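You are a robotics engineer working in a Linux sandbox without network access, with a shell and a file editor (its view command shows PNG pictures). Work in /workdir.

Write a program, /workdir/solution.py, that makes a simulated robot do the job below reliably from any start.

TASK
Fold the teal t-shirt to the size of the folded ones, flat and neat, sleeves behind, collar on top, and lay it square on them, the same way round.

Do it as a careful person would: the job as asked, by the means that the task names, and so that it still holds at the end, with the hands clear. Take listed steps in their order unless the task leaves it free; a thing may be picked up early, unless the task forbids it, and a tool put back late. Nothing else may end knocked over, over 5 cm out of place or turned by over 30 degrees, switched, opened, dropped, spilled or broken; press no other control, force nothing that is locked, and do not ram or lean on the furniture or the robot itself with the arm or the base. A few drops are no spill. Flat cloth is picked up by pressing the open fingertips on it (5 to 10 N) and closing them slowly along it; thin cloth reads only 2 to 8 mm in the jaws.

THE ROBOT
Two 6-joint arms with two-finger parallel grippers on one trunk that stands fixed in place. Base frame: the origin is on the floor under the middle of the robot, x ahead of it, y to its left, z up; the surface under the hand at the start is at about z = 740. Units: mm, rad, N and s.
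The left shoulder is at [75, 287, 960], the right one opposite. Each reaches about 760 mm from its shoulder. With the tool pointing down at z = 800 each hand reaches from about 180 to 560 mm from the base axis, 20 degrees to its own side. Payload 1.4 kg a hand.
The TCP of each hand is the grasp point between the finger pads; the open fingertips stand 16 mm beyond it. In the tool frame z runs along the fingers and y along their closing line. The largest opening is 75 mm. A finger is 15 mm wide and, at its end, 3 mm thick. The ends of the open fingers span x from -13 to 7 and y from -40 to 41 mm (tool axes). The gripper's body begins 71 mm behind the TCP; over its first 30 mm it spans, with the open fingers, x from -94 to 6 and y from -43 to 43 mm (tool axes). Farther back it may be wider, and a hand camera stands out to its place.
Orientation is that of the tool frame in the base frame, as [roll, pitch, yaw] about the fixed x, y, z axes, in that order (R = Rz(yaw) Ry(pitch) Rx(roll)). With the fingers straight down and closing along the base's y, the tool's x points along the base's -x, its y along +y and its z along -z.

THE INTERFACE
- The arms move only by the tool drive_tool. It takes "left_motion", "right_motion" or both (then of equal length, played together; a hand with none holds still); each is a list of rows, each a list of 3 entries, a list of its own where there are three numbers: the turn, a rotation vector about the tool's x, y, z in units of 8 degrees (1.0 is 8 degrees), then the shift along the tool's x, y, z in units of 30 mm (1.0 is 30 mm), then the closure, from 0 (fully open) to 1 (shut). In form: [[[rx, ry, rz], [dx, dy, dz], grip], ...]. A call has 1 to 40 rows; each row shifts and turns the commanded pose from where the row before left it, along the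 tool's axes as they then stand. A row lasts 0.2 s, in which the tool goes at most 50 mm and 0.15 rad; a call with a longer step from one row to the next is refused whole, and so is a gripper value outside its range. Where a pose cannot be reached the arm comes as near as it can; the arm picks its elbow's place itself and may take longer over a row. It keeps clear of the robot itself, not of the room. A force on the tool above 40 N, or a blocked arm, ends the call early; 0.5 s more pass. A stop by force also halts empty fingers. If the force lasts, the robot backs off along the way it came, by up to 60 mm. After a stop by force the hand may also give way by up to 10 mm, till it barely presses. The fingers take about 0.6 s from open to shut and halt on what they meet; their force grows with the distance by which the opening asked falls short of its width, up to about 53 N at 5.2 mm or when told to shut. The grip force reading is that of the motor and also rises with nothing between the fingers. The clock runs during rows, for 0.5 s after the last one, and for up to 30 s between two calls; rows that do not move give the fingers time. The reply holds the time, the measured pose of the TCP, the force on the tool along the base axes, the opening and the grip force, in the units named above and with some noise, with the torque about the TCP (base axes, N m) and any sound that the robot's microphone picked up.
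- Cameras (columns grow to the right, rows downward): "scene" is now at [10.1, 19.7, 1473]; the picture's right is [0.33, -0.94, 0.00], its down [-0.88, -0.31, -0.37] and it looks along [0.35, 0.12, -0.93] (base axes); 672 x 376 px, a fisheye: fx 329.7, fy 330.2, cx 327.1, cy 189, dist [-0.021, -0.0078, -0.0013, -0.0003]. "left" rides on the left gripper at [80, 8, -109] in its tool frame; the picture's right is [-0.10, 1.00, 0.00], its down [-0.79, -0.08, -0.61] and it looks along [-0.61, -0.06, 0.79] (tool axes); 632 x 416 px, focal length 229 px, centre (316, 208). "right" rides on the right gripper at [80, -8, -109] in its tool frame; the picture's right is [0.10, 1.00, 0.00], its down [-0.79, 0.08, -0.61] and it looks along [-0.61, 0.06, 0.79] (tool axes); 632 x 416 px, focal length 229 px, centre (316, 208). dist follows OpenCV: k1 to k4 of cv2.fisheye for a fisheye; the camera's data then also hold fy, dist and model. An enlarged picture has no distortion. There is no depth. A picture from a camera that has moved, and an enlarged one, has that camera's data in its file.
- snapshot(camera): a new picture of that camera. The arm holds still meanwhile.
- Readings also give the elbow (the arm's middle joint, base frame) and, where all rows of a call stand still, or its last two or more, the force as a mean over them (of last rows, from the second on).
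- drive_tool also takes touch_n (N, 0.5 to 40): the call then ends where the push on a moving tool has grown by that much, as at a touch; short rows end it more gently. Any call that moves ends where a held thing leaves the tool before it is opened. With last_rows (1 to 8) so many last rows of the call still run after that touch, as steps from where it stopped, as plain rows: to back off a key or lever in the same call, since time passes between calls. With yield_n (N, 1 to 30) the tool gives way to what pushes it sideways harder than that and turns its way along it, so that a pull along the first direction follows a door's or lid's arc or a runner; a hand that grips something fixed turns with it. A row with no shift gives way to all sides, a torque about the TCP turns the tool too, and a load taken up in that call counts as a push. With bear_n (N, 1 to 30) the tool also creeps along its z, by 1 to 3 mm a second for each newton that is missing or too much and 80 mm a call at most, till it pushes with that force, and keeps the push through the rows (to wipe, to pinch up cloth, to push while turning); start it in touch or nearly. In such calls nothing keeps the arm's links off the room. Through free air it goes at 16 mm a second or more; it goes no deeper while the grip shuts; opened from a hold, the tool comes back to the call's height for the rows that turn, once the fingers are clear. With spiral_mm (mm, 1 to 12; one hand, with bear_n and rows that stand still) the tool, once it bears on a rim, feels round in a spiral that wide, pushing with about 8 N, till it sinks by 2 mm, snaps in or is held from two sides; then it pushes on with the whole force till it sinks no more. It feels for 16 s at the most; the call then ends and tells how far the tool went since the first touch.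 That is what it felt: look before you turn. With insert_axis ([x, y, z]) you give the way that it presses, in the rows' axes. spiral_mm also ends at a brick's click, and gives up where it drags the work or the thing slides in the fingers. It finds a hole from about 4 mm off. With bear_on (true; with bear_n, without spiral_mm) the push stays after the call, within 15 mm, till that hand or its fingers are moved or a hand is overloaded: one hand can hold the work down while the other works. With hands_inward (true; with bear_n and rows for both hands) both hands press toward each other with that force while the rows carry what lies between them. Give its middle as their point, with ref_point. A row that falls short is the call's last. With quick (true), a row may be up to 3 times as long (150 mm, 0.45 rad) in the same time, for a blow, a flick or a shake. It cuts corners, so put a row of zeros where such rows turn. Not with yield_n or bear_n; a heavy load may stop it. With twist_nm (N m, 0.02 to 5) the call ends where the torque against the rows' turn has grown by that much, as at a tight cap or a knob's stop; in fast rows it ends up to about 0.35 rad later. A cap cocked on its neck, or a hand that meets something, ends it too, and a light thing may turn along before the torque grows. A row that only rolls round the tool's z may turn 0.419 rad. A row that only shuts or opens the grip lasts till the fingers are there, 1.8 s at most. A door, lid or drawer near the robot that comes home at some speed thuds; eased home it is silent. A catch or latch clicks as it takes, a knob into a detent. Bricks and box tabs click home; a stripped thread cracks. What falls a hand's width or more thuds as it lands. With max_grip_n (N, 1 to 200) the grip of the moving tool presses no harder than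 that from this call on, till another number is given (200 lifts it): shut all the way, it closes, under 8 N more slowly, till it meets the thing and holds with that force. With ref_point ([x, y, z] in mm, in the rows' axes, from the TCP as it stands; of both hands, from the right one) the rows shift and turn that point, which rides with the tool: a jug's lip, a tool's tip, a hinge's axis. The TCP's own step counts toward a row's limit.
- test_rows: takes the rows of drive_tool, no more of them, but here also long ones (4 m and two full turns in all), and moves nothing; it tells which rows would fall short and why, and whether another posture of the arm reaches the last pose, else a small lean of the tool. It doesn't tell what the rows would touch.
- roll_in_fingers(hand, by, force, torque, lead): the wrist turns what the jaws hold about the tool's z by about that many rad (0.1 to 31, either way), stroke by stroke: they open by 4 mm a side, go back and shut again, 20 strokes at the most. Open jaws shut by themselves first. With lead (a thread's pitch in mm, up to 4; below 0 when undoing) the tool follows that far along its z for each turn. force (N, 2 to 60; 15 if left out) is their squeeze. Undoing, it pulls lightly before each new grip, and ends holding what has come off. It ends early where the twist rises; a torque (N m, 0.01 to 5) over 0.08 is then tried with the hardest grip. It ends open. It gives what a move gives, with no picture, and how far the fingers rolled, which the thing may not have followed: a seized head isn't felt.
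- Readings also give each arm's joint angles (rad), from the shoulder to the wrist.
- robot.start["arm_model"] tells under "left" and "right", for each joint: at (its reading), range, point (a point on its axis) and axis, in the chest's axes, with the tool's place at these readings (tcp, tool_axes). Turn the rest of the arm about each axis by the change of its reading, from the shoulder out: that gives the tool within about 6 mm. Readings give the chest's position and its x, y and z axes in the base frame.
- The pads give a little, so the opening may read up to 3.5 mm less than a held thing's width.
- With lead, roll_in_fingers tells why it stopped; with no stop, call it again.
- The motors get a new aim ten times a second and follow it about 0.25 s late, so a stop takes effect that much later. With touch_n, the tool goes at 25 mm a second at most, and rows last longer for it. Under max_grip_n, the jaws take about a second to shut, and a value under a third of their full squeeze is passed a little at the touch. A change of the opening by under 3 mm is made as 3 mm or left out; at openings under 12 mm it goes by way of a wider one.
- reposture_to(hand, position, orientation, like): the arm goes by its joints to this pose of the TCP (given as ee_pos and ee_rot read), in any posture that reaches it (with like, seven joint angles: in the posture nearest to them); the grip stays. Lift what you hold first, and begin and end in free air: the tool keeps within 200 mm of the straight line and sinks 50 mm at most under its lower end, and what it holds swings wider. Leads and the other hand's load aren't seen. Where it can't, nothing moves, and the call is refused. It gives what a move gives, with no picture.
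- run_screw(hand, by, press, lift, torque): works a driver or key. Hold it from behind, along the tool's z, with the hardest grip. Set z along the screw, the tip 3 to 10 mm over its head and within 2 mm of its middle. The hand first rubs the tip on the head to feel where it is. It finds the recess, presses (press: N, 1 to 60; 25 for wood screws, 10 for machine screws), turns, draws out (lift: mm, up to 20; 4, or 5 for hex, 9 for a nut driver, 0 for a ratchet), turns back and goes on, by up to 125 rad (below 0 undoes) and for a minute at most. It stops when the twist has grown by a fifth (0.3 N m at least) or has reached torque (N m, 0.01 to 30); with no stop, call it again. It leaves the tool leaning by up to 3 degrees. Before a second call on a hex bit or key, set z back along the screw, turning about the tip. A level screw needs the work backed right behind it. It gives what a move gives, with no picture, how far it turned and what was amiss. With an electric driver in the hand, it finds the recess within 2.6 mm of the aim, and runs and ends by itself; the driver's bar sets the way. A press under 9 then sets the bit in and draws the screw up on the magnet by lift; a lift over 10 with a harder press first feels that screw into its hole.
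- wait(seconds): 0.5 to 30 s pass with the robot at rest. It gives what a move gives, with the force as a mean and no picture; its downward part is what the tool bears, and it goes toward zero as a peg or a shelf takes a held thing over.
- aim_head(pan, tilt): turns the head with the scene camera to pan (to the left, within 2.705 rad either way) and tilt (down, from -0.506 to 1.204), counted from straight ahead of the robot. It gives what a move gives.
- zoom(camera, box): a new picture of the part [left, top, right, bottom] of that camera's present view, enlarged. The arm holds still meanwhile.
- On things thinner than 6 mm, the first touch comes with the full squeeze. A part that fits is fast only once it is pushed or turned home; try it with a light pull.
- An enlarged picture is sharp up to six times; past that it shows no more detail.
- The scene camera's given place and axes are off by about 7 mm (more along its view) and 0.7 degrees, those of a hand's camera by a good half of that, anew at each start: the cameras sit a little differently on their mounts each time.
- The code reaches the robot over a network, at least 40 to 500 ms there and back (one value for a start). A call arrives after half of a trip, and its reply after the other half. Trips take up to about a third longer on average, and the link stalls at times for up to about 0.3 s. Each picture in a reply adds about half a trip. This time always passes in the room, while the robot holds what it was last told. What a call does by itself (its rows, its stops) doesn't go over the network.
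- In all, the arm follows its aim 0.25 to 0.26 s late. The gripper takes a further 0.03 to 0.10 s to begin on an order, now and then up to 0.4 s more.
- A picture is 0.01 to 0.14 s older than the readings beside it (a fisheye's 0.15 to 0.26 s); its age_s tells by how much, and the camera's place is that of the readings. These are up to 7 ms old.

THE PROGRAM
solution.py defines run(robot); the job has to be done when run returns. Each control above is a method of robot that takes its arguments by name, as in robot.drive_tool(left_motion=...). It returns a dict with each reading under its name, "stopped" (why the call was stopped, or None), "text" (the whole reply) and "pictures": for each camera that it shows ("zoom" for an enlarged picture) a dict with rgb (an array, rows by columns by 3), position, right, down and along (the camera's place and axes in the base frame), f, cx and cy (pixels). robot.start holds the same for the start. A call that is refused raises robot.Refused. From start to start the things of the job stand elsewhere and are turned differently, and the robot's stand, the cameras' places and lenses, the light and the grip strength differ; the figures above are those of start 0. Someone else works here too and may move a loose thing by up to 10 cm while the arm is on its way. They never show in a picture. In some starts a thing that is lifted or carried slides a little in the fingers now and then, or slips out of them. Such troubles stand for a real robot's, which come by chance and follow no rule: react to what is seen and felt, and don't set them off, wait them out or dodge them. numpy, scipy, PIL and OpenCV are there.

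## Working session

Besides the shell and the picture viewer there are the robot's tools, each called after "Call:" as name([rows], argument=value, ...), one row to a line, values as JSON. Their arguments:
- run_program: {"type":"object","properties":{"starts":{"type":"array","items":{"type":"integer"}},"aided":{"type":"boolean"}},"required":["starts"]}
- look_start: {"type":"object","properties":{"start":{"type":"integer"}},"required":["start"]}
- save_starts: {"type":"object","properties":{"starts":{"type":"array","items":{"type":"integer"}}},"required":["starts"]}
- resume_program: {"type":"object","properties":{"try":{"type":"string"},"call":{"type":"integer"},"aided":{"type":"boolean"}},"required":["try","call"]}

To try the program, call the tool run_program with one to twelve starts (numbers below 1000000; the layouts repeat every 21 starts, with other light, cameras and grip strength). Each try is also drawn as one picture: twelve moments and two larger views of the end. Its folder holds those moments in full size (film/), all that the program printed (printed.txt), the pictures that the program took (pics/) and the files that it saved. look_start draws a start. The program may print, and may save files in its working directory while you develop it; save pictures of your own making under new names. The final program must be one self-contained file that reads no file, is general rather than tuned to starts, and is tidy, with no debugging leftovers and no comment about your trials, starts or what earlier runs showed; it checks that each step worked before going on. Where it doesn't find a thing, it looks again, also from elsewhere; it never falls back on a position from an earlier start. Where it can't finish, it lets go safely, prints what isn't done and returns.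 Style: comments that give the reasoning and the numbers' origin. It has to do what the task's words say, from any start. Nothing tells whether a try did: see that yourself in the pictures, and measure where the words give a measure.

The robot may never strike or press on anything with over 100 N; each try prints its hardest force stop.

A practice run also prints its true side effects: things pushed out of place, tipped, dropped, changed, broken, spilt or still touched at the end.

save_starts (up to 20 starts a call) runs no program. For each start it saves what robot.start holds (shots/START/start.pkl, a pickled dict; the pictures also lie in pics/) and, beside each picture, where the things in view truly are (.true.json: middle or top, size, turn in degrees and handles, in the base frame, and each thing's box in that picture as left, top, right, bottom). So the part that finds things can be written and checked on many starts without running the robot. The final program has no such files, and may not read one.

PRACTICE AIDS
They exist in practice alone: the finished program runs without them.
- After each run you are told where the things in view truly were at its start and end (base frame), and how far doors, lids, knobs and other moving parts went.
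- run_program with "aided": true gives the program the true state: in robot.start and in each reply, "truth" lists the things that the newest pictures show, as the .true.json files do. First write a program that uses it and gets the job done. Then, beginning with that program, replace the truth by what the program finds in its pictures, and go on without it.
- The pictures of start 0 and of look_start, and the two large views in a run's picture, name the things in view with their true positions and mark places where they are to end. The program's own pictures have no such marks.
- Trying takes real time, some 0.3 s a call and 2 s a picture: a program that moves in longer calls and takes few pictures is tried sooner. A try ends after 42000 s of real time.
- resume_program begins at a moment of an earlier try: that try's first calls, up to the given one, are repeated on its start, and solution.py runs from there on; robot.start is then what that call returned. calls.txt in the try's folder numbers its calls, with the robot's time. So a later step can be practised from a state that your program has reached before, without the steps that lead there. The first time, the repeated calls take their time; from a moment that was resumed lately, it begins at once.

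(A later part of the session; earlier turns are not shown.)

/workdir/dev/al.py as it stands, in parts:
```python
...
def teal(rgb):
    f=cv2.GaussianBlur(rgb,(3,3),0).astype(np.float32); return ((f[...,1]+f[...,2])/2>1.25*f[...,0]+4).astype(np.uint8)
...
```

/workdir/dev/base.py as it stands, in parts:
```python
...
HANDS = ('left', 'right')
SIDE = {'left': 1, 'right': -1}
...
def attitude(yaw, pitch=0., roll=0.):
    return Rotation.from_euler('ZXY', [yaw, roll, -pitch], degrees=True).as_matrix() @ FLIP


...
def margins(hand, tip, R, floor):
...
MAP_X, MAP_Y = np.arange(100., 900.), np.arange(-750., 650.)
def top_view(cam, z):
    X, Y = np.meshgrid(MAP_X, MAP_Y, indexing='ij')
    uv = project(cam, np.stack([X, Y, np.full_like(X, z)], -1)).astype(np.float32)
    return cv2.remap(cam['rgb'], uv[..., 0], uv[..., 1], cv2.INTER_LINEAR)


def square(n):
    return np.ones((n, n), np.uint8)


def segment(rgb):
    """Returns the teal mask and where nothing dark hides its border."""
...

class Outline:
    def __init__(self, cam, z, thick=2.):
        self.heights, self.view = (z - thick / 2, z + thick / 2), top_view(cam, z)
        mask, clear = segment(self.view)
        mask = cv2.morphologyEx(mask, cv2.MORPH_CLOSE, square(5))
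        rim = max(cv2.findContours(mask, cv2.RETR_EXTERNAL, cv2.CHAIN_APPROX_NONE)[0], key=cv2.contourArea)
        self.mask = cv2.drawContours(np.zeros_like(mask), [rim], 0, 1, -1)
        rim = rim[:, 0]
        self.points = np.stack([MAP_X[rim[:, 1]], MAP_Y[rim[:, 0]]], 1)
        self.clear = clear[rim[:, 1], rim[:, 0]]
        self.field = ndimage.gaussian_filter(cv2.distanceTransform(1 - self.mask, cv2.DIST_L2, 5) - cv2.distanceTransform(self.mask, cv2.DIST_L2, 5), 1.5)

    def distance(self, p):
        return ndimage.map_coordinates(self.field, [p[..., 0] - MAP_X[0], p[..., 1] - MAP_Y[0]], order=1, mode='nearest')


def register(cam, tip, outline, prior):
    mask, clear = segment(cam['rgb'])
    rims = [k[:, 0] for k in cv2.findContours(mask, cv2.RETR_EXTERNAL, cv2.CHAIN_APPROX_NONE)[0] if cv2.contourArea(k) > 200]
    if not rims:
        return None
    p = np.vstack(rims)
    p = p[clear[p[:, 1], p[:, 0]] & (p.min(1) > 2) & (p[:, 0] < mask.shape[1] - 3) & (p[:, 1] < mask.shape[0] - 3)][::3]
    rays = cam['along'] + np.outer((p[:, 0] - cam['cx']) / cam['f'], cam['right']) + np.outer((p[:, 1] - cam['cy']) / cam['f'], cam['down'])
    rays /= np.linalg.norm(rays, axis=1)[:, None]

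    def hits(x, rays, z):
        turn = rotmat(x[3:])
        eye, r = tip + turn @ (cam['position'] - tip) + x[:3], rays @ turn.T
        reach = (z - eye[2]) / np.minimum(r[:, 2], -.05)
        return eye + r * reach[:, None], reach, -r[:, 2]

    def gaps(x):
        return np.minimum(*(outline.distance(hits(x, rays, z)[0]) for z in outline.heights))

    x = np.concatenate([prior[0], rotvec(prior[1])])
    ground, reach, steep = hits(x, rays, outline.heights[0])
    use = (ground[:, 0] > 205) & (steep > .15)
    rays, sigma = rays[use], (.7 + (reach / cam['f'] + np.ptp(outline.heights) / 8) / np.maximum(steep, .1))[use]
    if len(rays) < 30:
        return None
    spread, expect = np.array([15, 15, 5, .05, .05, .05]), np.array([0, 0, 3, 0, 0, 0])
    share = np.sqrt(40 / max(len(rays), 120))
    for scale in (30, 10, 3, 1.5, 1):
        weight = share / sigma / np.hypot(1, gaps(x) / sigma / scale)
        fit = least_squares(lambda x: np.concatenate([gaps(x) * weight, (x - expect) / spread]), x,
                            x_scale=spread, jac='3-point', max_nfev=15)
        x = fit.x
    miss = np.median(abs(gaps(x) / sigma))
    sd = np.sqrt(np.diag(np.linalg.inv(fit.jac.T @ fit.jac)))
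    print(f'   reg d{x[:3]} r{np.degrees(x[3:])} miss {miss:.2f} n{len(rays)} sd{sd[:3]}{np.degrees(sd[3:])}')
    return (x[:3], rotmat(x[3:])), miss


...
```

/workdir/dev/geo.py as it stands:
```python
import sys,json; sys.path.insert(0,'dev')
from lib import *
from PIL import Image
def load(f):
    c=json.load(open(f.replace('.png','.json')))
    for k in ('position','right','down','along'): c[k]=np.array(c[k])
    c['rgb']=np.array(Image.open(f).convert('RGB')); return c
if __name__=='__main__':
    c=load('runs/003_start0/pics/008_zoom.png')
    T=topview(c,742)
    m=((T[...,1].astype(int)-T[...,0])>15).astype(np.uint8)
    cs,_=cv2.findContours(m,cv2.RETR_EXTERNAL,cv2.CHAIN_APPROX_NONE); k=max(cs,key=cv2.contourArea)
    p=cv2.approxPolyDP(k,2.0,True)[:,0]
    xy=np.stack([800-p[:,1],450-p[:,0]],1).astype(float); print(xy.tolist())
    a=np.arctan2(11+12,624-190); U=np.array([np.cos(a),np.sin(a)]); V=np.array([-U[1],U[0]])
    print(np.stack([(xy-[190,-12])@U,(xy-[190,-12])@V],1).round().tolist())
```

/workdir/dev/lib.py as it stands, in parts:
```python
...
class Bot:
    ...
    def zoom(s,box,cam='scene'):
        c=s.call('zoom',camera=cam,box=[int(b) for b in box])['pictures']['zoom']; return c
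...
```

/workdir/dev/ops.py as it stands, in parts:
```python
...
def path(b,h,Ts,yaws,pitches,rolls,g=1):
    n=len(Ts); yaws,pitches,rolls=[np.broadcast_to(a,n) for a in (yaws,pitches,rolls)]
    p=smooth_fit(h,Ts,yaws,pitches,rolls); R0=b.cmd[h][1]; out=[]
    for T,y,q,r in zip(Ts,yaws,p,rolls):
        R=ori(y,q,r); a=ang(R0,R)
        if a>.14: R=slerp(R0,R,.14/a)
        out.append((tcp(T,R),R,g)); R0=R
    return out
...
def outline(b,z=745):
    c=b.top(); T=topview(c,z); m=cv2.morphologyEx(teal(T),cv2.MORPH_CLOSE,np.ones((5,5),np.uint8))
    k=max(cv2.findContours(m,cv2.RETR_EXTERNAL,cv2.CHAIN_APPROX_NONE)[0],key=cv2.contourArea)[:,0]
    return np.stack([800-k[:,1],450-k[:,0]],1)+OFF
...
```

Call:
run_program(starts=[8,73,116,75])

```text
start 8: the program ran to its end; ended at 79 s after 41 calls; force stops 0; side effects: none; picture: runs/021_start8/film.png
truly, at the start (base frame, mm): teal t-shirt middle [521.0, 51.0, 742.0], its own corners (two of the hem, then the upper outer ends) [[299.0, -128.0, 742.0], [281.0, 205.0, 742.0], [623.0, 309.0, 743.0], [649.0, -195.0, 743.0]], the middle of its top edge [724.0, 61.0, 742.0], 100% lying open; folded white t-shirt middle [478.0, -333.0, 771.0], turned -72.0 degrees; folded yellow t-shirt middle [487.0, -322.0, 750.0], turned -75.0 degrees
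truly, at the end (base frame, mm): teal t-shirt middle [447.0, 50.0, 744.0], its own corners (two of the hem, then the upper outer ends) [[230.0, -8.0, 758.0], [223.0, 147.0, 711.0], [541.0, 273.0, 742.0], [550.0, 97.0, 760.0]], the middle of its top edge [648.0, 28.0, 742.0], 74% lying open; folded white t-shirt middle [478.0, -333.0, 771.0], turned -72.0 degrees; folded yellow t-shirt middle [487.0, -322.0, 750.0], turned -75.0 degrees
real 459 [3.6, 2.1]

start 73: the program ran to its end; ended at 87 s after 40 calls; force stops 0; side effects: none; picture: runs/021_start73/film.png
truly, at the start (base frame, mm): teal t-shirt middle [506.0, 126.0, 742.0], its own corners (two of the hem, then the upper outer ends) [[300.0, -71.0, 742.0], [253.0, 258.0, 742.0], [584.0, 392.0, 743.0], [655.0, -108.0, 743.0]], the middle of its top edge [707.0, 155.0, 742.0], 100% lying open; folded white t-shirt middle [467.0, -352.0, 771.0], turned -88.0 degrees; folded yellow t-shirt middle [477.0, -348.0, 750.0], turned -91.0 degrees
truly, at the end (base frame, mm): teal t-shirt middle [466.0, 118.0, 744.0], its own corners (two of the hem, then the upper outer ends) [[250.0, 48.0, 757.0], [224.0, 220.0, 735.0], [556.0, 345.0, 742.0], [565.0, 167.0, 757.0]], the middle of its top edge [670.0, 104.0, 742.0], 77% lying open; folded white t-shirt middle [467.0, -352.0, 771.0], turned -88.0 degrees; folded yellow t-shirt middle [477.0, -348.0, 750.0], turned -91.0 degrees
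real 536 [4.3, 3.1]

start 116: the program ran to its end; ended at 68 s after 33 calls; force stops 0; side effects: none; picture: runs/021_start116/film.png
truly, at the start (base frame, mm): teal t-shirt middle [451.0, 48.0, 742.0], its own corners (two of the hem, then the upper outer ends) [[217.0, -115.0, 742.0], [222.0, 218.0, 742.0], [569.0, 299.0, 743.0], [562.0, -206.0, 743.0]], the middle of its top edge [654.0, 45.0, 742.0], 100% lying open; folded white t-shirt middle [337.0, -369.0, 771.0], turned -98.0 degrees; folded yellow t-shirt middle [347.0, -373.0, 750.0], turned -101.0 degrees
truly, at the end (base frame, mm): teal t-shirt middle [440.0, 51.0, 745.0], its own corners (two of the hem, then the upper outer ends) [[221.0, -2.0, 757.0], [207.0, 171.0, 742.0], [554.0, 262.0, 742.0], [540.0, 98.0, 761.0]], the middle of its top edge [639.0, 9.0, 742.0], 74% lying open; folded white t-shirt middle [337.0, -369.0, 771.0], turned -98.0 degrees; folded yellow t-shirt middle [347.0, -373.0, 750.0], turned -101.0 degrees
real 401 [3.6, 2.5]

start 75: the program ran to its end; ended at 61 s after 35 calls; force stops 0; side effects: none; picture: runs/021_start75/film.png
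truly, at the start (base frame, mm): teal t-shirt middle [421.0, 50.0, 742.0], its own corners (two of the hem, then the upper outer ends) [[199.0, -128.0, 742.0], [181.0, 204.0, 742.0], [523.0, 308.0, 743.0], [549.0, -196.0, 743.0]], the middle of its top edge [624.0, 61.0, 742.0], 100% lying open; folded white t-shirt middle [409.0, -367.0, 771.0], turned -81.0 degrees; folded yellow t-shirt middle [420.0, -356.0, 750.0], turned -84.0 degrees
truly, at the end (base frame, mm): teal t-shirt middle [419.0, 68.0, 744.0], its own corners (two of the hem, then the upper outer ends) [[198.0, 27.0, 757.0], [181.0, 181.0, 742.0], [521.0, 285.0, 741.0], [522.0, 117.0, 755.0]], the middle of its top edge [621.0, 38.0, 742.0], 75% lying open; folded white t-shirt middle [409.0, -367.0, 771.0], turned -81.0 degrees; folded yellow t-shirt middle [420.0, -356.0, 750.0], turned -84.0 degrees
real 420 [3.0, 4.6]
```

```bash
cd /workdir && python3 - <<'E'
import glob,cv2,numpy as np
rows=[]
for s in (8,73,116,75):
    fs=sorted(glob.glob(f'runs/021_start{s}/pics/*right.png'))[-6:]
    r=[]
    for f in fs:
        im=cv2.imread(f)[40:330,130:450]; im=cv2.resize(im,(310,281)); im=(255*(im/255.)**.6).astype(np.uint8); cv2.putText(im,f[9:].replace('pics/',''),(3,14),0,.45,(0,0,255),1); r.append(im)
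    rows.append(np.hstack(r))
cv2.imwrite('pics/a.png',np.vstack(rows))
E
python3 dev/ends.py 021 4 .7 '[-1]' 745 '(260,205)'; for s in 8 73 116 75; do grep -E 'away|fold' runs/021_start$s/log.txt | sed 's/.*| r/r/' | cut -c1-100; echo; done
```

```text
(363, 1144, 3)
r 570,57,776 a-0,28,15 e-5,-4,-13 r-1,0,1 F-2,-2,-0 w2.1
r 576,61,781 a-0,28,15 e1,-0,-7 r0,-0,-0 F-0,-0,1 w30.0
r 569,85,774 a0,29,17 e-6,-5,-9 r-1,1,1 F0,0,-0 w30.0
r 567,127,764 a-1,32,22 e-6,-5,-11 r-1,1,1 F-4,-2,0 w30.0
r 574,132,818 a-1,34,24 e1,0,-15 r-1,-0,1 F1,1,-2 w30.0

r 557,114,772 a3,31,23 e-10,-9,-21 r-3,3,0 F6,3,-1 w2.0
r 566,119,783 a2,31,23 e-2,-3,-11 r-1,1,-0 F-5,-2,1 w29.6
r 556,144,771 a2,31,26 e-8,-7,-17 r-2,2,0 F2,2,0 w29.6
r 551,184,762 a-0,33,33 e-8,-8,-18 r-2,2,1 F2,1,-0 w29.6
r 558,186,820 a-1,34,35 e-1,-6,-18 r-1,1,0 F0,-1,-2 w29.6

r 564,52,772 a-3,20,15 e-0,-10,-17 r-3,-0,0 F6,3,-0 w2.5
r 568,59,780 a-3,21,15 e4,-3,-9 r-1,-1,0 F-5,-4,1 w30.4
r 566,84,773 a-4,22,17 e1,-6,-10 r-2,0,1 F-3,-2,-1 w30.4
r 567,124,764 a-5,24,22 e2,-8,-12 r-2,0,0 F-4,-3,1 w30.4
r 571,127,818 a-5,26,24 e5,-4,-16 r-2,-1,0 F2,1,-1 w30.4

r 530,61,777 a0,17,14 e4,-4,-11 r-1,-1,0 F-1,-1,-1 w4.3
r 531,65,779 a0,17,13 e5,-1,-9 r-0,-1,-0 F-5,-4,0 w30.4
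r 525,91,773 a0,18,15 e1,-3,-10 r-1,-0,1 F-1,-2,2 w30.4
r 525,131,763 a-0,21,20 e1,-5,-12 r-1,-0,1 F4,3,4 w30.4
r 526,135,818 a-1,23,23 e3,-1,-15 r-1,-1,0 F1,1,-2 w30.4
```

View /workdir/pics/a.png

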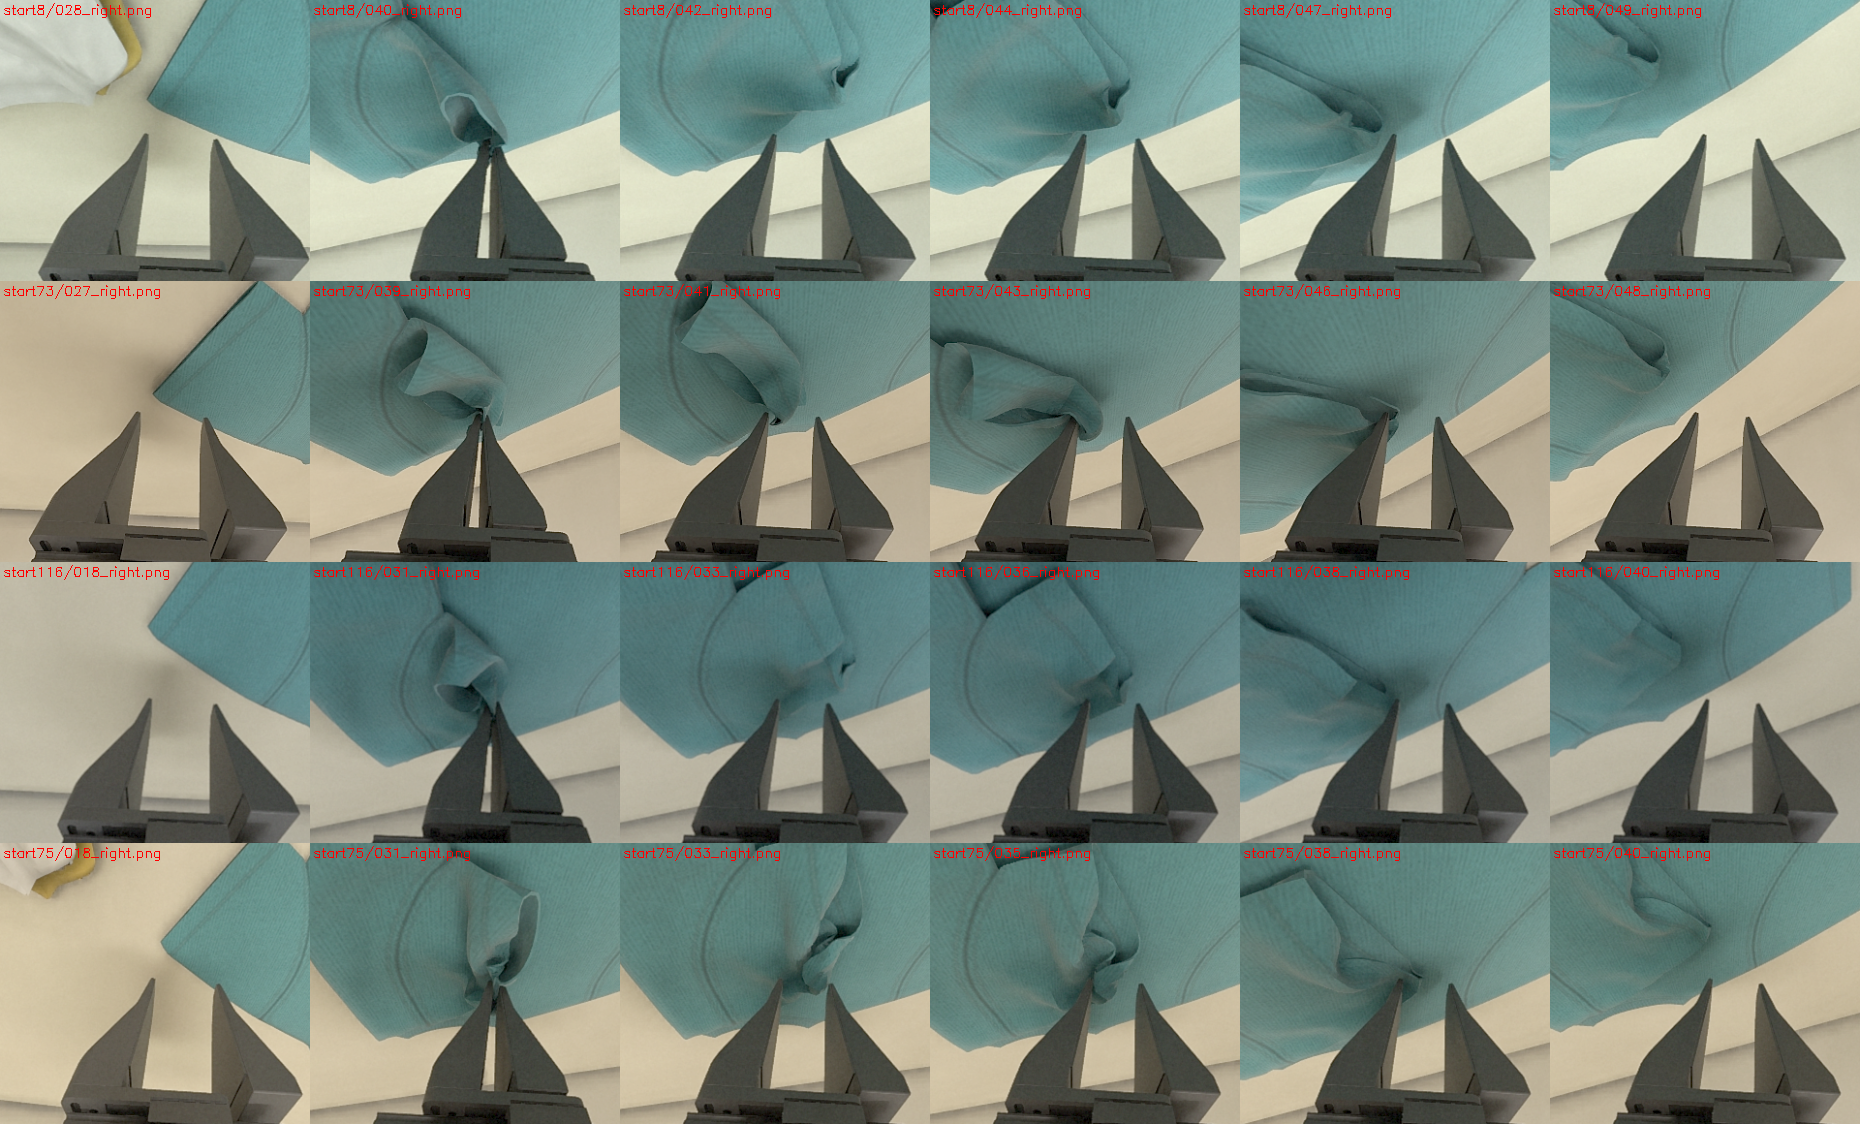

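View /workdir/pics/sheet.png

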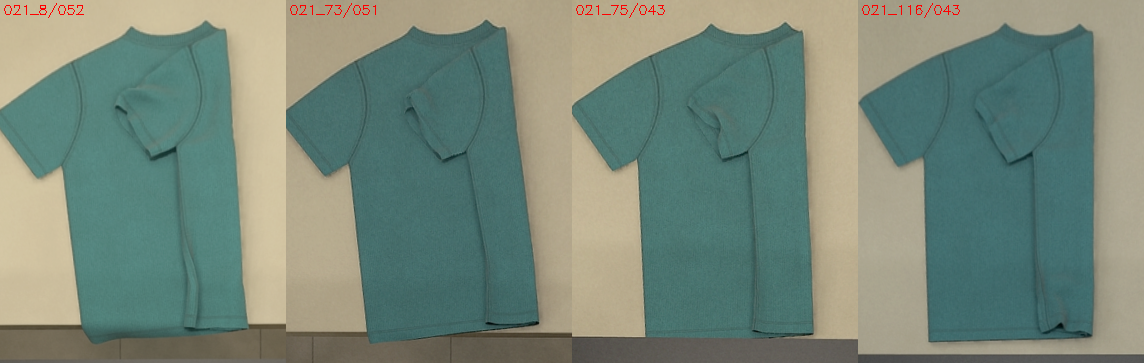

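```bash
cd /workdir; cat > /tmp/f.py <<'E'
import os; os.chdir('/tmp')
exec(open('/workdir/dev/base.py').read())
import builtins
P=builtins.print
for lean in (45,55):
  for px in (375,410,440,470):
    for py in (-200,-235):
        o=f'lean {lean} pile {px},{py}:'
        for nm,u,z in (('far',120,1000),('mid',0,880),('near',-90,806)):
            for h in HANDS:
                ok=[t for t in range(-10,91,5) if margins(h,np.array([px+u,py+SIDE[h]*66,z]),attitude(-SIDE[h]*90,lean,SIDE[h]*t),750).min()>0]
                o+=f' {nm}{h[0]} {ok[0] if ok else "-"}..{ok[-1] if ok else "-"}'
        P(o)
for lean in (45,):
  for px,py in ((375,-235),(440,-235)):
    for t in (0,20,35,50):
        P(px,py,t,margins('right',np.array([px-90,py-66,806]),attitude(90,lean,-t),750)[:3]*[200,57,57], margins('right',np.array([px-90,py-66,806]),attitude(90,lean,-t),750)[3:].min()*200)
E
python3 /tmp/f.py
```

```text
lean 45 pile 375,-200: farl 20..90 farr 15..90 midl -10..85 midr -10..75 nearl -10..35 nearr -10..0
lean 45 pile 375,-235: farl 30..90 farr 20..90 midl -10..90 midr -10..80 nearl -10..35 nearr -..-
lean 45 pile 410,-200: farl 30..90 farr 15..90 midl -10..85 midr -10..75 nearl -10..45 nearr -10..15
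lean 45 pile 410,-235: farl 35..90 farr 20..90 midl -10..90 midr -10..80 nearl -10..45 nearr -..-
lean 45 pile 440,-200: farl 35..90 farr 20..90 midl -10..90 midr -10..75 nearl -10..55 nearr -10..25
lean 45 pile 440,-235: farl 45..90 farr 25..90 midl 0..90 midr -5..80 nearl -10..55 nearr -10..-10
lean 45 pile 470,-200: farl 45..90 farr 25..90 midl 0..90 midr -5..75 nearl -10..75 nearr -10..65
lean 45 pile 470,-235: farl 50..90 farr 30..90 midl 5..90 midr 0..80 nearl -10..85 nearr -10..-5
lean 55 pile 375,-200: farl 10..90 farr 20..90 midl -10..80 midr -10..-10 nearl -10..35 nearr -..-
lean 55 pile 375,-235: farl 20..90 farr 80..90 midl -10..85 midr -..- nearl -10..35 nearr -..-
lean 55 pile 410,-200: farl 20..90 farr 20..90 midl -10..85 midr -10..80 nearl -10..45 nearr -..-
lean 55 pile 410,-235: farl 30..90 farr 75..90 midl -10..90 midr -..- nearl -10..45 nearr -..-
lean 55 pile 440,-200: farl 30..90 farr 25..90 midl -10..90 midr -5..80 nearl -10..55 nearr -..-
lean 55 pile 440,-235: farl 35..90 farr 70..90 midl -10..90 midr 85..85 nearl -10..55 nearr -..-
lean 55 pile 470,-200: farl 40..90 farr 30..90 midl -10..90 midr 0..80 nearl -10..70 nearr -10..-10
lean 55 pile 470,-235: farl 45..90 farr 60..90 midl -5..90 midr 80..85 nearl -10..80 nearr -..-
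375 -235 0 [236.1  30.7  -8.3] 51.84286562754501
375 -235 20 [295.6  45.3 -20.3] 28.39913323593666
375 -235 35 [334.6  55.7 -32.6] 4.0089460437626805
375 -235 50 [360.2  65.2 -49.7] -20.67188559547617
440 -235 0 [181.8  29.4  -2.3] 67.31370849898474
440 -235 20 [249.4  50.2  -9.6] 59.106965237054055
440 -235 35 [298.3  67.6 -15.4] 52.64896584571011
440 -235 50 [341.4  77.9 -20.8] 15.392118336877786
```

```bash
cd /workdir && python3 - <<'E'
s=open('dev/base.py').read()
s=s.replace("""        self.mask = cv2.drawContours(np.zeros_like(mask), [rim], 0, 1, -1)
""","""        self.mask = cv2.drawContours(np.zeros_like(mask), [rim], 0, 1, -1)
        self.sun = disc([np.stack([MAP_X[k[:, 1]], MAP_Y[k[:, 0]]], 1) for k in holes(mask)])
""")
s=s.replace("""class Outline:""","""def holes(mask):
    rims, tree = cv2.findContours(mask, cv2.RETR_CCOMP, cv2.CHAIN_APPROX_NONE)
    return [k[:, 0] for k, node in zip(rims, tree[0]) if node[3] >= 0 and len(k) > 20] if rims else []


def disc(rims):
    for p in rims:
        size = np.ptp(p, axis=0)
        if 33 < size.min() and size.max() < 66 and cv2.contourArea(p.astype(np.float32)) > .68 * size.prod():
            return (p.min(0) + p.max(0)) / 2
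    return None


class Outline:""")
s=s.replace("""    rays = cam['along'] + np.outer((p[:, 0] - cam['cx']) / cam['f'], cam['right']) + np.outer((p[:, 1] - cam['cy']) / cam['f'], cam['down'])
    rays /= np.linalg.norm(rays, axis=1)[:, None]
""","""    rays = sightlines(cam, p)
""")
s=s.replace("""def register(""","""def sightlines(cam, p):
    rays = cam['along'] + np.outer((p[:, 0] - cam['cx']) / cam['f'], cam['right']) + np.outer((p[:, 1] - cam['cy']) / cam['f'], cam['down'])
    return rays / np.linalg.norm(rays, axis=1)[:, None]


def register(""")
s=s.replace("""    spread, expect =""","""    top = outline.heights[1]
    sun = None if outline.sun is None else disc([hits(x, sightlines(cam, k), top)[0][:, :2] for k in holes(mask)])
    if sun is not None:
        sun_ray = np.array([[*sun, top]]) - (tip + prior[1] @ (cam['position'] - tip) + prior[0])
        sun_ray = sun_ray @ prior[1] / np.linalg.norm(sun_ray)

    def mark(x):
        return [] if sun is None else (hits(x, sun_ray, top)[0][0, :2] - outline.sun) / 1.5

    spread, expect =""")
s=s.replace("np.concatenate([gaps(x) * weight, (x - expect) / spread])","np.concatenate([gaps(x) * weight, mark(x), (x - expect) / spread])")
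s=s.replace("""sd{sd[:3]}{np.degrees(sd[3:])}')""","""sd{sd[:3]}{np.degrees(sd[3:])} sun{mark(x)}')""")
open('dev/base.py','w').write(s)
E
cat dev/geo.py; cat > /tmp/t.py <<'E'
import os,sys,glob,re,json; sys.path.insert(0,'/workdir/dev'); os.chdir('/tmp')
from geo import load
exec(open('/workdir/dev/base.py').read())
print=builtins.print
for d in sorted(glob.glob('/workdir/runs/020*')):
    zs=sorted(glob.glob(d+'/pics/*zoom.png')); o=Outline(load(zs[-4]),747,10)
    print(d[-8:],o.sun)
    sun=o.sun
    for h in HANDS:
        cam=load(sorted(glob.glob(d+f'/pics/*{h}.png'))[-1])
        # tool pose from the camera's
        sg=1 if h=='left' else -1
        M=np.array([[-.10*sg,1,0],[-.79,-.08*sg,-.61],[-.61,-.06*sg,.79]]).T
        R=np.stack([cam['right'],cam['down'],cam['along']],1)@np.linalg.inv(M)
        tip=cam['position']-R@np.array([80,8*sg,-125])
        for o.sun in (None,sun): register(cam,tip,o,(np.zeros(3),np.eye(3)))
E
python3 /tmp/t.py | cut -c1-140
```

```text
import sys,json; sys.path.insert(0,'dev')
from lib import *
from PIL import Image
def load(f):
    c=json.load(open(f.replace('.png','.json')))
    for k in ('position','right','down','along'): c[k]=np.array(c[k])
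    c['rgb']=np.array(Image.open(f).convert('RGB')); return c
if __name__=='__main__':
    c=load('runs/003_start0/pics/008_zoom.png')
    T=topview(c,742)
    m=((T[...,1].astype(int)-T[...,0])>15).astype(np.uint8)
    cs,_=cv2.findContours(m,cv2.RETR_EXTERNAL,cv2.CHAIN_APPROX_NONE); k=max(cs,key=cv2.contourArea)
    p=cv2.approxPolyDP(k,2.0,True)[:,0]
    xy=np.stack([800-p[:,1],450-p[:,0]],1).astype(float); print(xy.tolist())
    a=np.arctan2(11+12,624-190); U=np.array([np.cos(a),np.sin(a)]); V=np.array([-U[1],U[0]])
    print(np.stack([(xy-[190,-12])@U,(xy-[190,-12])@V],1).round().tolist())
start116 [525. -30.]
   reg d[94.3 30.3  9.9] r[ 4.8 10.6 -2.7] miss 3.47 n270 sd[6.6 2.3 3.3][1.7 1.  0.9] sun[]
   reg d[94.3 30.3  9.9] r[ 4.8 10.6 -2.7] miss 3.47 n270 sd[6.6 2.3 3.3][1.7 1.  0.9] sun[]
   reg d[27.6 -2.2  4.7] r[-0.9 -2.7  1. ] miss 0.33 n262 sd[6.8 2.1 3.7][0.9 0.9 0.8] sun[]
   reg d[27.6 -2.2  4.7] r[-0.9 -2.7  1. ] miss 0.33 n262 sd[6.8 2.1 3.7][0.9 0.9 0.8] sun[]
_start24 [514.  32.]
   reg d[ 1.6 23.7  2.4] r[3.  2.7 1.3] miss 0.47 n305 sd[7.8 2.  2.8][0.9 1.1 1. ] sun[]
   reg d[ 1.6 23.7  2.4] r[3.  2.7 1.3] miss 0.47 n305 sd[7.8 2.  2.8][0.9 1.1 1. ] sun[]
   reg d[ 8.7 -2.2 -1.7] r[-2.9 -1.4  1.2] miss 0.48 n328 sd[6.4 1.7 3. ][0.9 0.9 0.8] sun[]
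   reg d[ 8.7 -2.2 -1.7] r[-2.9 -1.4  1.2] miss 0.48 n328 sd[6.4 1.7 3. ][0.9 0.9 0.8] sun[]
_start35 [497. -28.]
   reg d[18.3 -2.3  4.8] r[ 2.2 -1.6 -1.9] miss 0.29 n250 sd[5.4 1.6 2.6][0.8 0.9 0.7] sun[]
   reg d[18.3 -2.3  4.8] r[ 2.2 -1.6 -1.9] miss 0.29 n250 sd[5.4 1.6 2.6][0.8 0.9 0.7] sun[]
   reg d[ -2.5 -14.    2.8] r[-0.1  0.5 -1.4] miss 0.24 n303 sd[7.3 1.8 2.9][0.8 1.  0.8] sun[]
   reg d[ -2.5 -14.    2.8] r[-0.1  0.5 -1.4] miss 0.24 n303 sd[7.3 1.8 2.9][0.8 1.  0.8] sun[]
_start43 [501.5 -22.5]
   reg d[12.  19.6  3.9] r[3.1 2.4 2.5] miss 0.26 n199 sd[6.6 2.3 3.7][1.  0.6 0.9] sun[]
   reg d[12.  19.6  3.9] r[3.1 2.4 2.5] miss 0.26 n199 sd[6.6 2.3 3.7][1.  0.6 0.9] sun[]
   reg d[ 12.2 -11.7   3.1] r[-1.9  2.3 -3.5] miss 0.43 n213 sd[8.  2.8 3.7][0.9 1.  1. ] sun[]
   reg d[ 12.2 -11.7   3.1] r[-1.9  2.3 -3.5] miss 0.43 n213 sd[8.  2.8 3.7][0.9 1.  1. ] sun[]
_start49 [553. -20.]
   reg d[ 0.1  5.4 16.6] r[-0.4 -3.8 -0.4] miss 0.35 n217 sd[5.  1.5 1.4][0.5 0.6 0.8] sun[]
   reg d[ 0.1  5.4 16.6] r[-0.4 -3.8 -0.4] miss 0.35 n217 sd[5.  1.5 1.4][0.5 0.6 0.8] sun[]
   reg d[ -1.4 -13.2  18.3] r[-0.3 -0.1 -1.9] miss 0.48 n231 sd[6.7 1.5 2. ][0.7 0.7 1.2] sun[]
   reg d[ -1.4 -13.2  18.3] r[-0.3 -0.1 -1.9] miss 0.48 n231 sd[6.7 1.5 2. ][0.7 0.7 1.2] sun[]
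_start61 [513.   23.5]
   reg d[24.2 12.3  5.1] r[ 5.7 -0.5 -2.5] miss 0.40 n95 sd[10.   4.2  4.3][1.1 1.4 1.4] sun[]
   reg d[24.2 12.3  5.1] r[ 5.7 -0.5 -2.5] miss 0.40 n95 sd[10.   4.2  4.3][1.1 1.4 1.4] sun[]
   reg d[24.6  5.1  5.6] r[ 1.1 -3.1  0.4] miss 0.55 n197 sd[7.8 3.  3.4][0.9 0.7 1.5] sun[]
   reg d[24.6  5.1  5.6] r[ 1.1 -3.1  0.4] miss 0.55 n197 sd[7.8 3.  3.4][0.9 0.7 1.5] sun[]
_start65 [509.5  25. ]
   reg d[20. -4.  4.] r[ 5.4 -1.7 -1.5] miss 0.31 n155 sd[8.9 3.  4.3][1.2 1.4 1.3] sun[]
   reg d[20. -4.  4.] r[ 5.4 -1.7 -1.5] miss 0.31 n155 sd[8.9 3.  4.3][1.2 1.4 1.3] sun[]
   reg d[  7.5 -13.4  11.2] r[-0.3  1.2 -0. ] miss 0.53 n178 sd[5.2 2.7 1.2][0.6 0.7 0.9] sun[]
   reg d[  7.5 -13.4  11.2] r[-0.3  1.2 -0. ] miss 0.53 n178 sd[5.2 2.7 1.2][0.6 0.7 0.9] sun[]
_start73 [545.5 -36. ]
   reg d[17.2  3.   8. ] r[-0.4 -0.8 -1.2] miss 0.78 n357 sd[7.6 2.7 3.3][1.  0.9 1.1] sun[]
   reg d[17.2  3.   8. ] r[-0.4 -0.8 -1.2] miss 0.78 n357 sd[7.6 2.7 3.3][1.  0.9 1.1] sun[]
   reg d[-17.   -4.1   7.4] r[-1.3 -1.7 -0.2] miss 0.37 n238 sd[5.9 1.7 1.9][0.7 0.7 1. ] sun[]
   reg d[-17.   -4.1   7.4] r[-1.3 -1.7 -0.2] miss 0.37 n238 sd[5.9 1.7 1.9][0.7 0.7 1. ] sun[]
_start75 [512. -17.]
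   reg d[14.2 -1.2  5.3] r[ 1.4 -2.8  0.3] miss 0.34 n196 sd[6.1 2.6 3.5][0.8 0.7 0.8] sun[]
   reg d[14.2 -1.2  5.3] r[ 1.4 -2.8  0.3] miss 0.34 n196 sd[6.1 2.6 3.5][0.8 0.7 0.8] sun[]
   reg d[16.  -6.7  0.8] r[-2.5 -1.1  3. ] miss 0.40 n141 sd[7.5 3.2 3.8][0.9 0.7 1. ] sun[]
   reg d[16.  -6.7  0.8] r[-2.5 -1.1  3. ] miss 0.40 n141 sd[7.5 3.2 3.8][0.9 0.7 1. ] sun[]
0_start8 [546. -17.]
   reg d[25.2 26.4  9.8] r[3.8 2.8 0.8] miss 0.31 n154 sd[7.3 2.4 1.7][0.7 0.6 1.6] sun[]
   reg d[25.2 26.4  9.8] r[3.8 2.8 0.8] miss 0.31 n154 sd[7.3 2.4 1.7][0.7 0.6 1.6] sun[]
   reg d[  5.5 -11.   12.3] r[-2.3 -1.8 -4.7] miss 0.44 n302 sd[7.3 1.7 1.7][0.7 0.8 1.2] sun[]
   reg d[  5.5 -11.   12.3] r[-2.3 -1.8 -4.7] miss 0.44 n302 sd[7.3 1.7 1.7][0.7 0.8 1.2] sun[]
_start84 [513.5  24. ]
   reg d[17.6 -1.2 11.7] r[-0.2 -1.6 -2.6] miss 0.47 n152 sd[7.4 3.1 3.2][0.9 0.6 1.5] sun[]
   reg d[17.6 -1.2 11.7] r[-0.2 -1.6 -2.6] miss 0.47 n152 sd[7.4 3.1 3.2][0.9 0.6 1.5] sun[]
   reg d[26.3  4.8 11.5] r[-0.5 -3.7  0.6] miss 0.42 n162 sd[8.5 3.7 3.1][1.  0.7 1.8] sun[]
   reg d[26.3  4.8 11.5] r[-0.5 -3.7  0.6] miss 0.42 n162 sd[8.5 3.7 3.1][1.  0.7 1.8] sun[]
_start97 [505.5 -36. ]
   reg d[12.8 10.   2. ] r[5.1 1.9 0.9] miss 0.17 n101 sd[ 9.9 10.9  3.8][1.5 0.8 2.2] sun[]
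   reg d[12.8 10.   2. ] r[5.1 1.9 0.9] miss 0.17 n101 sd[ 9.9 10.9  3.8][1.5 0.8 2.2] sun[]
   reg d[ 26.2 -26.    3.9] r[ 0.4 -0.3 -2.3] miss 0.96 n217 sd[9.  4.4 3.5][0.8 0.8 1.8] sun[]
   reg d[ 26.2 -26.    3.9] r[ 0.4 -0.3 -2.3] miss 0.96 n217 sd[9.  4.4 3.5][0.8 0.8 1.8] sun[]
```

```bash
cd /workdir && python3 - <<'E'
import glob,cv2,numpy as np
r=[]
for s in (116,24,73):
    for h in ('left','right'):
        f=sorted(glob.glob(f'runs/020_start{s}/pics/*{h}.png'))[-1]
        im=cv2.imread(f); cv2.putText(im,f[9:].replace('pics/',''),(3,14),0,.45,(0,0,255),1); r.append(im)
cv2.imwrite('pics/a.png',np.vstack([np.hstack(r[0::2]),np.hstack(r[1::2])]))
E
```

```text
(no output)
```

View /workdir/pics/a.png

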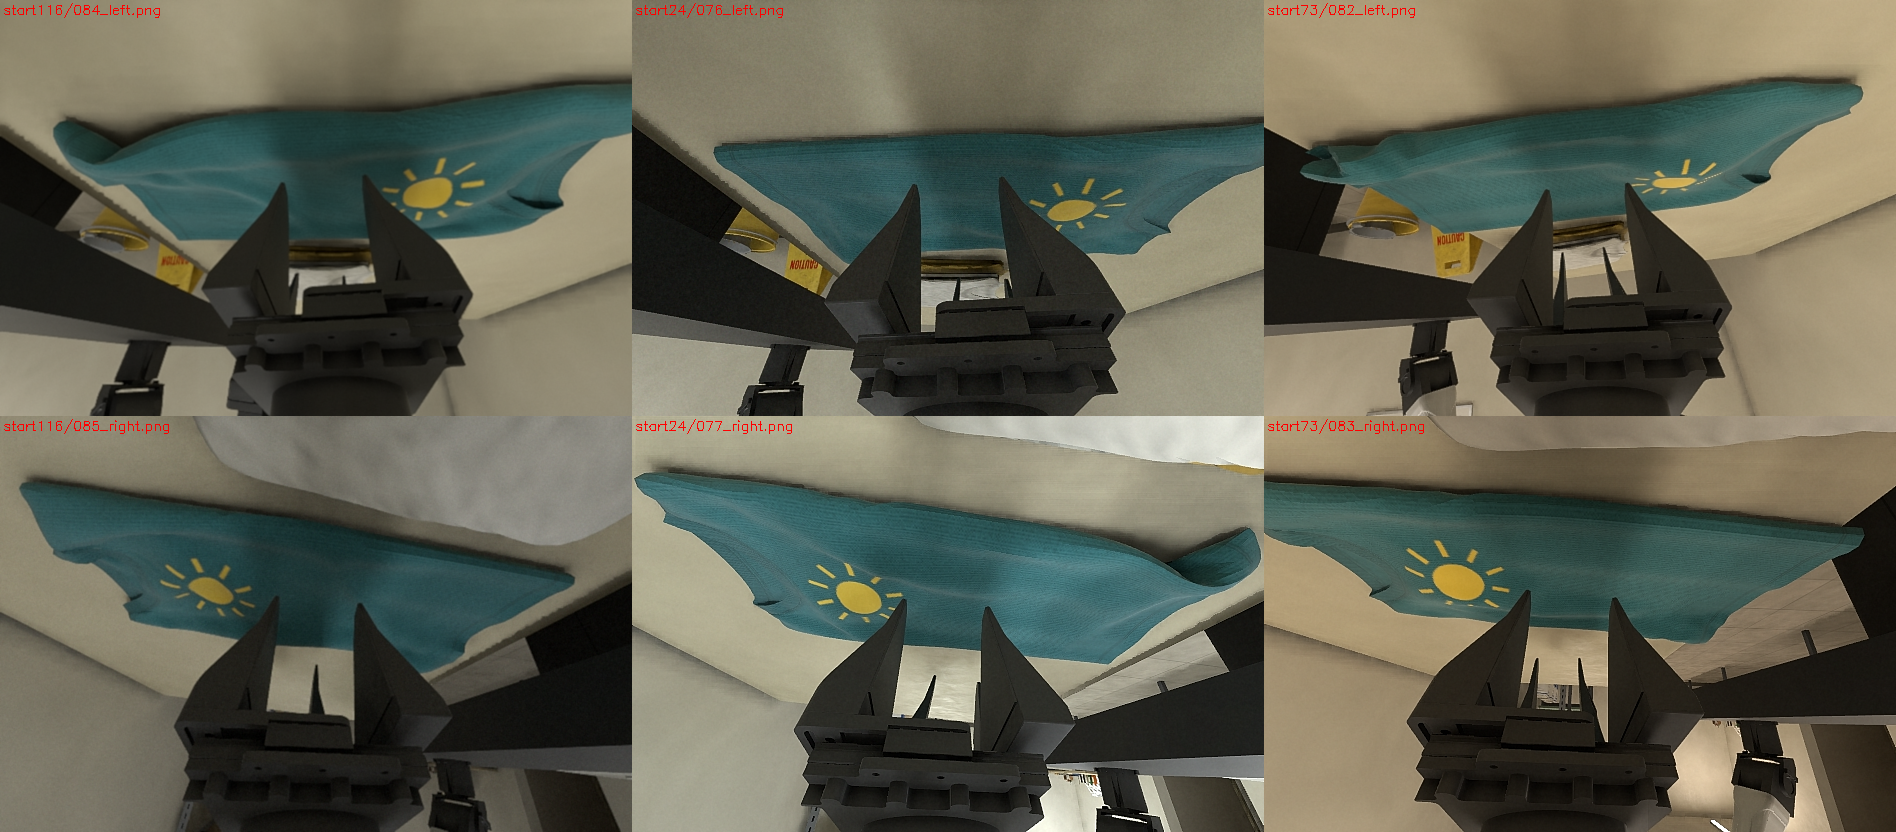

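```bash
cd /workdir && cat > /tmp/t2.py <<'E'
import os,sys,glob,re,json; sys.path.insert(0,'/workdir/dev'); os.chdir('/tmp')
from geo import load
exec(open('/workdir/dev/base.py').read())
print=builtins.print
for d in sorted(glob.glob('/workdir/runs/020*'))[:6]:
    for h in HANDS:
        cam=load(sorted(glob.glob(d+f'/pics/*{h}.png'))[-1])
        m,c=segment(cam['rgb']); o=[]
        for k in holes(m):
            r=sightlines(cam,k); p=(cam['position']+r*((752-cam['position'][2])/r[:,2])[:,None])[:,:2]
            if len(k)>50: o.append((np.ptp(p,axis=0),round(cv2.contourArea(p.astype(np.float32))/np.ptp(p,axis=0).prod(),2)))
        print(d[-8:],h,o)
E
python3 /tmp/t2.py; grep -n "def holes" -A12 dev/base.py; grep -n "sun" dev/base.py
```

```text
start116 left [(array([28.2, 18.9]), np.float64(0.75)), (array([18.6, 22. ]), np.float64(0.56))]
start116 right [(array([20.5, 16.7]), np.float64(0.64)), (array([85.2, 93.2]), np.float64(0.34))]
_start24 left [(array([27.1, 14.1]), np.float64(0.75)), (array([19.2, 24.4]), np.float64(0.61))]
_start24 right []
_start35 left [(array([18.9, 15. ]), np.float64(0.64)), (array([75.7, 88.8]), np.float64(0.39))]
_start35 right [(array([22.1, 14.8]), np.float64(0.71)), (array([ 93.5, 101. ]), np.float64(0.34))]
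_start43 left [(array([24.7, 19.1]), np.float64(0.69)), (array([19.3, 21.1]), np.float64(0.59)), (array([ 73.5, 112.5]), np.float64(0.5))]
_start43 right [(array([22.1, 19.2]), np.float64(0.69)), (array([18. , 23.7]), np.float64(0.6)), (array([ 83.1, 114.6]), np.float64(0.35))]
_start49 left [(array([17.5, 13.8]), np.float64(0.66)), (array([62.1, 85.1]), np.float64(0.39)), (array([14.3, 17. ]), np.float64(0.55))]
_start49 right [(array([21.2, 14.1]), np.float64(0.74)), (array([17. , 18.2]), np.float64(0.63)), (array([81.7, 91.4]), np.float64(0.35))]
_start61 left [(array([21.4, 15.6]), np.float64(0.69)), (array([71. , 97.6]), np.float64(0.45)), (array([15.6, 23.5]), np.float64(0.63))]
_start61 right [(array([82.5, 73.1]), np.float64(0.45))]
299:def holes(mask):
300-    rims, tree = cv2.findContours(mask, cv2.RETR_CCOMP, cv2.CHAIN_APPROX_NONE)
301-    return [k[:, 0] for k, node in zip(rims, tree[0]) if node[3] >= 0 and len(k) > 20] if rims else []
302-
303-
304-def disc(rims):
305-    for p in rims:
306-        size = np.ptp(p, axis=0)
307-        if 33 < size.min() and size.max() < 66 and cv2.contourArea(p.astype(np.float32)) > .68 * size.prod():
308-            return (p.min(0) + p.max(0)) / 2
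309-    return None
310-
311-
319:        self.sun = disc([np.stack([MAP_X[k[:, 1]], MAP_Y[k[:, 0]]], 1) for k in holes(mask)])
359:    sun = None if outline.sun is None else disc([hits(x, sightlines(cam, k), top)[0][:, :2] for k in holes(mask)])
360:    if sun is not None:
361:        sun_ray = np.array([[*sun, top]]) - (tip + prior[1] @ (cam['position'] - tip) + prior[0])
362:        sun_ray = sun_ray @ prior[1] / np.linalg.norm(sun_ray)
365:        return [] if sun is None else (hits(x, sun_ray, top)[0][0, :2] - outline.sun) / 1.5
376:    print(f'   reg d{x[:3]} r{np.degrees(x[3:])} miss {miss:.2f} n{len(rays)} sd{sd[:3]}{np.degrees(sd[3:])} sun{mark(x)}')
```

```bash
cd /workdir && python3 - <<'E'
s=open('dev/base.py').read()
i=s.index('def holes'); k=s.index('class Outline')
s=s[:i]+'''def find_sun(rgb, teal):
    f = rgb.astype(np.float32)
    yellow = cv2.morphologyEx((f[..., 2] < .52 * f[..., 0]).astype(np.uint8), cv2.MORPH_OPEN, square(5))
    count, labels, stats, centres = cv2.connectedComponentsWithStats(yellow)
    for k in 1 + np.argsort(-stats[1:, cv2.CC_STAT_AREA]):
        if 220 < stats[k, cv2.CC_STAT_AREA] < 6000:
            blob = (labels == k).astype(np.uint8)
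            ring = (cv2.dilate(blob, square(41)) > cv2.dilate(blob, square(9)))
            if teal[ring].mean() > .45:
                return centres[k]
    return None


'''+s[k:]
s=s.replace("""        self.sun = disc([np.stack([MAP_X[k[:, 1]], MAP_Y[k[:, 0]]], 1) for k in holes(mask)])
""","""        sun = find_sun(top_view(cam, self.heights[1]), mask)
        self.sun = None if sun is None else sun[::-1] + [MAP_X[0], MAP_Y[0]]
""")
i=s.index("    top = outline.heights[1]"); k=s.index("    spread, expect =")
s=s[:i]+'''    sun = None if outline.sun is None else find_sun(cam['rgb'], mask)

    def mark(x):
        return [] if sun is None else (hits(x, sightlines(cam, sun[None]), outline.heights[1])[0][0, :2] - outline.sun) / [1.5, 7]

'''+s[k:]
open('dev/base.py','w').write(s)
E
sed -i 's/for o.sun in (None,sun)/for o.sun in (sun,)/' /tmp/t.py; python3 /tmp/t.py | cut -c1-140
```

```text
start116 [521.6 -29.8]
   reg d[11.  26.7  2.7] r[3.9 3.5 0.7] miss 0.73 n270 sd[3.7 1.9 2.2][1.  0.7 1.2] sun[0.1 0. ]
   reg d[22.7 -2.4  5.7] r[-1.3 -3.1  0.6] miss 0.35 n262 sd[2.7 2.1 3.6][0.8 0.7 0.7] sun[ 0.1 -0.4]
_start24 [510.7  32. ]
   reg d[-9.7 22.9  2.4] r[3.2 1.8 2.1] miss 0.47 n305 sd[3.8 1.7 2.8][0.9 0.8 0.8] sun[ 0.2 -0.3]
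   reg d[ 1.5 -2.7 -0.3] r[-3.2 -2.1  0.7] miss 0.49 n328 sd[2.8 1.5 2.6][0.8 0.7 0.7] sun[0.2 0.4]
_start35 [494.1 -27.5]
   reg d[ 5.8 -2.8  5. ] r[ 3.2 -3.2 -1.1] miss 0.30 n250 sd[2.6 1.7 3.2][0.9 0.7 0.6] sun[ 0.4 -0. ]
   reg d[ -5.8 -14.1   3. ] r[-0.2  0.2 -1.6] miss 0.24 n303 sd[2.8 1.7 2.8][0.8 0.7 0.6] sun[ 0.1 -0.2]
_start43 [498.  -22.2]
   reg d[-0.6 20.7  6.4] r[3.7 1.6 3.1] miss 0.33 n199 sd[3.  2.2 3.5][0.9 0.6 0.8] sun[ 0.4 -0.2]
   reg d[  2.6 -11.8   3.6] r[-2.3  1.5 -4.3] miss 0.43 n213 sd[3.  2.8 3.6][0.9 0.7 0.8] sun[0.2 0.1]
_start49 [549.1 -20.3]
   reg d[-8.4  5.6 16.4] r[-0.3 -4.6  0.3] miss 0.37 n217 sd[2.7 1.5 1.4][0.5 0.4 0.7] sun[0.5 0.1]
   reg d[ -7.8 -12.1  17.3] r[-0.3 -0.7 -2.5] miss 0.48 n231 sd[3.3 1.4 1.7][0.7 0.5 1. ] sun[ 0.2 -0.9]
_start61 [509.9  23.9]
   reg d[12.5 12.7  5.4] r[ 6.5 -1.8 -1.3] miss 0.53 n95 sd[3.5 4.1 4.3][1.  0.8 1. ] sun[ 0.2 -0.2]
   reg d[7.8 4.8 8.4] r[ 0.3 -4.1 -1.1] miss 0.61 n197 sd[3.3 3.1 3. ][0.7 0.6 1.3] sun[0.4 0.3]
_start65 [506.4  25.1]
   reg d[-2.8 -4.8  4.7] r[ 7.1 -4.2  0.5] miss 0.31 n155 sd[3.3 2.8 4.3][0.9 0.8 0.9] sun[0.5 1.1]
   reg d[ -5.8 -12.8   9.4] r[ 0.2 -0.2 -1.1] miss 0.61 n178 sd[2.7 2.3 1.2][0.6 0.5 0.8] sun[0.8 0.1]
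_start73 [541.7 -35.6]
   reg d[ 152.3 -116.5  -61.6] r[-19.1   3.7  -3. ] miss 1.52 n357 sd[3.2 1.8 0.4][0.3 0.5 1.9] sun[-1.3  8.3]
   reg d[-20.7  -3.6   6.4] r[-1.2 -2.1 -0.7] miss 0.35 n238 sd[3.2 1.4 1.5][0.6 0.5 0.8] sun[0.2 1.3]
_start75 [508.7 -17.2]
   reg d[2.1 0.9 7.5] r[ 1.9 -3.6  0.9] miss 0.34 n196 sd[2.7 2.5 3.5][0.8 0.7 0.7] sun[0.3 0.3]
   reg d[11.6 -7.5  1.9] r[-2.8 -1.4  2.6] miss 0.39 n141 sd[2.6 2.6 3. ][0.7 0.6 0.8] sun[ 0.1 -0.3]
0_start8 [542.7 -17.3]
   reg d[-2.5 25.6  9.6] r[4.2 0.6 4.7] miss 0.59 n154 sd[4.  2.3 1.7][0.8 0.5 1.4] sun[ 0.7 -0.7]
   reg d[-7.  -8.7 10.5] r[-2.5 -3.  -5.7] miss 0.47 n302 sd[3.6 1.4 1.4][0.7 0.5 1. ] sun[ 0.3 -0.5]
_start84 [510.5  23.6]
   reg d[-8.9  3.3 14.5] r[ 0.4 -3.   0.3] miss 0.56 n152 sd[3.8 2.8 2.8][0.8 0.5 1.2] sun[ 0.7 -1.2]
   reg d[127.4 121.7 -34.2] r[ 7.2 -1.1  7.4] miss 0.33 n162 sd[2.7 5.1 1.1][0.7 0.7 1.9] sun[-1.1 -5. ]
_start97 [501.8 -35.9]
   reg d[-2.5 16.4  4.6] r[5.3 1.3 2.2] miss 0.26 n101 sd[4.3 9.6 3.5][1.2 0.6 1.9] sun[ 0.4 -0.9]
   reg d[ -0.4 -25.9   7.7] r[-1.2 -2.4 -2.5] miss 1.30 n217 sd[3.6 4.3 3.5][0.9 0.7 1.4] sun[ 0.4 -1.2]
```

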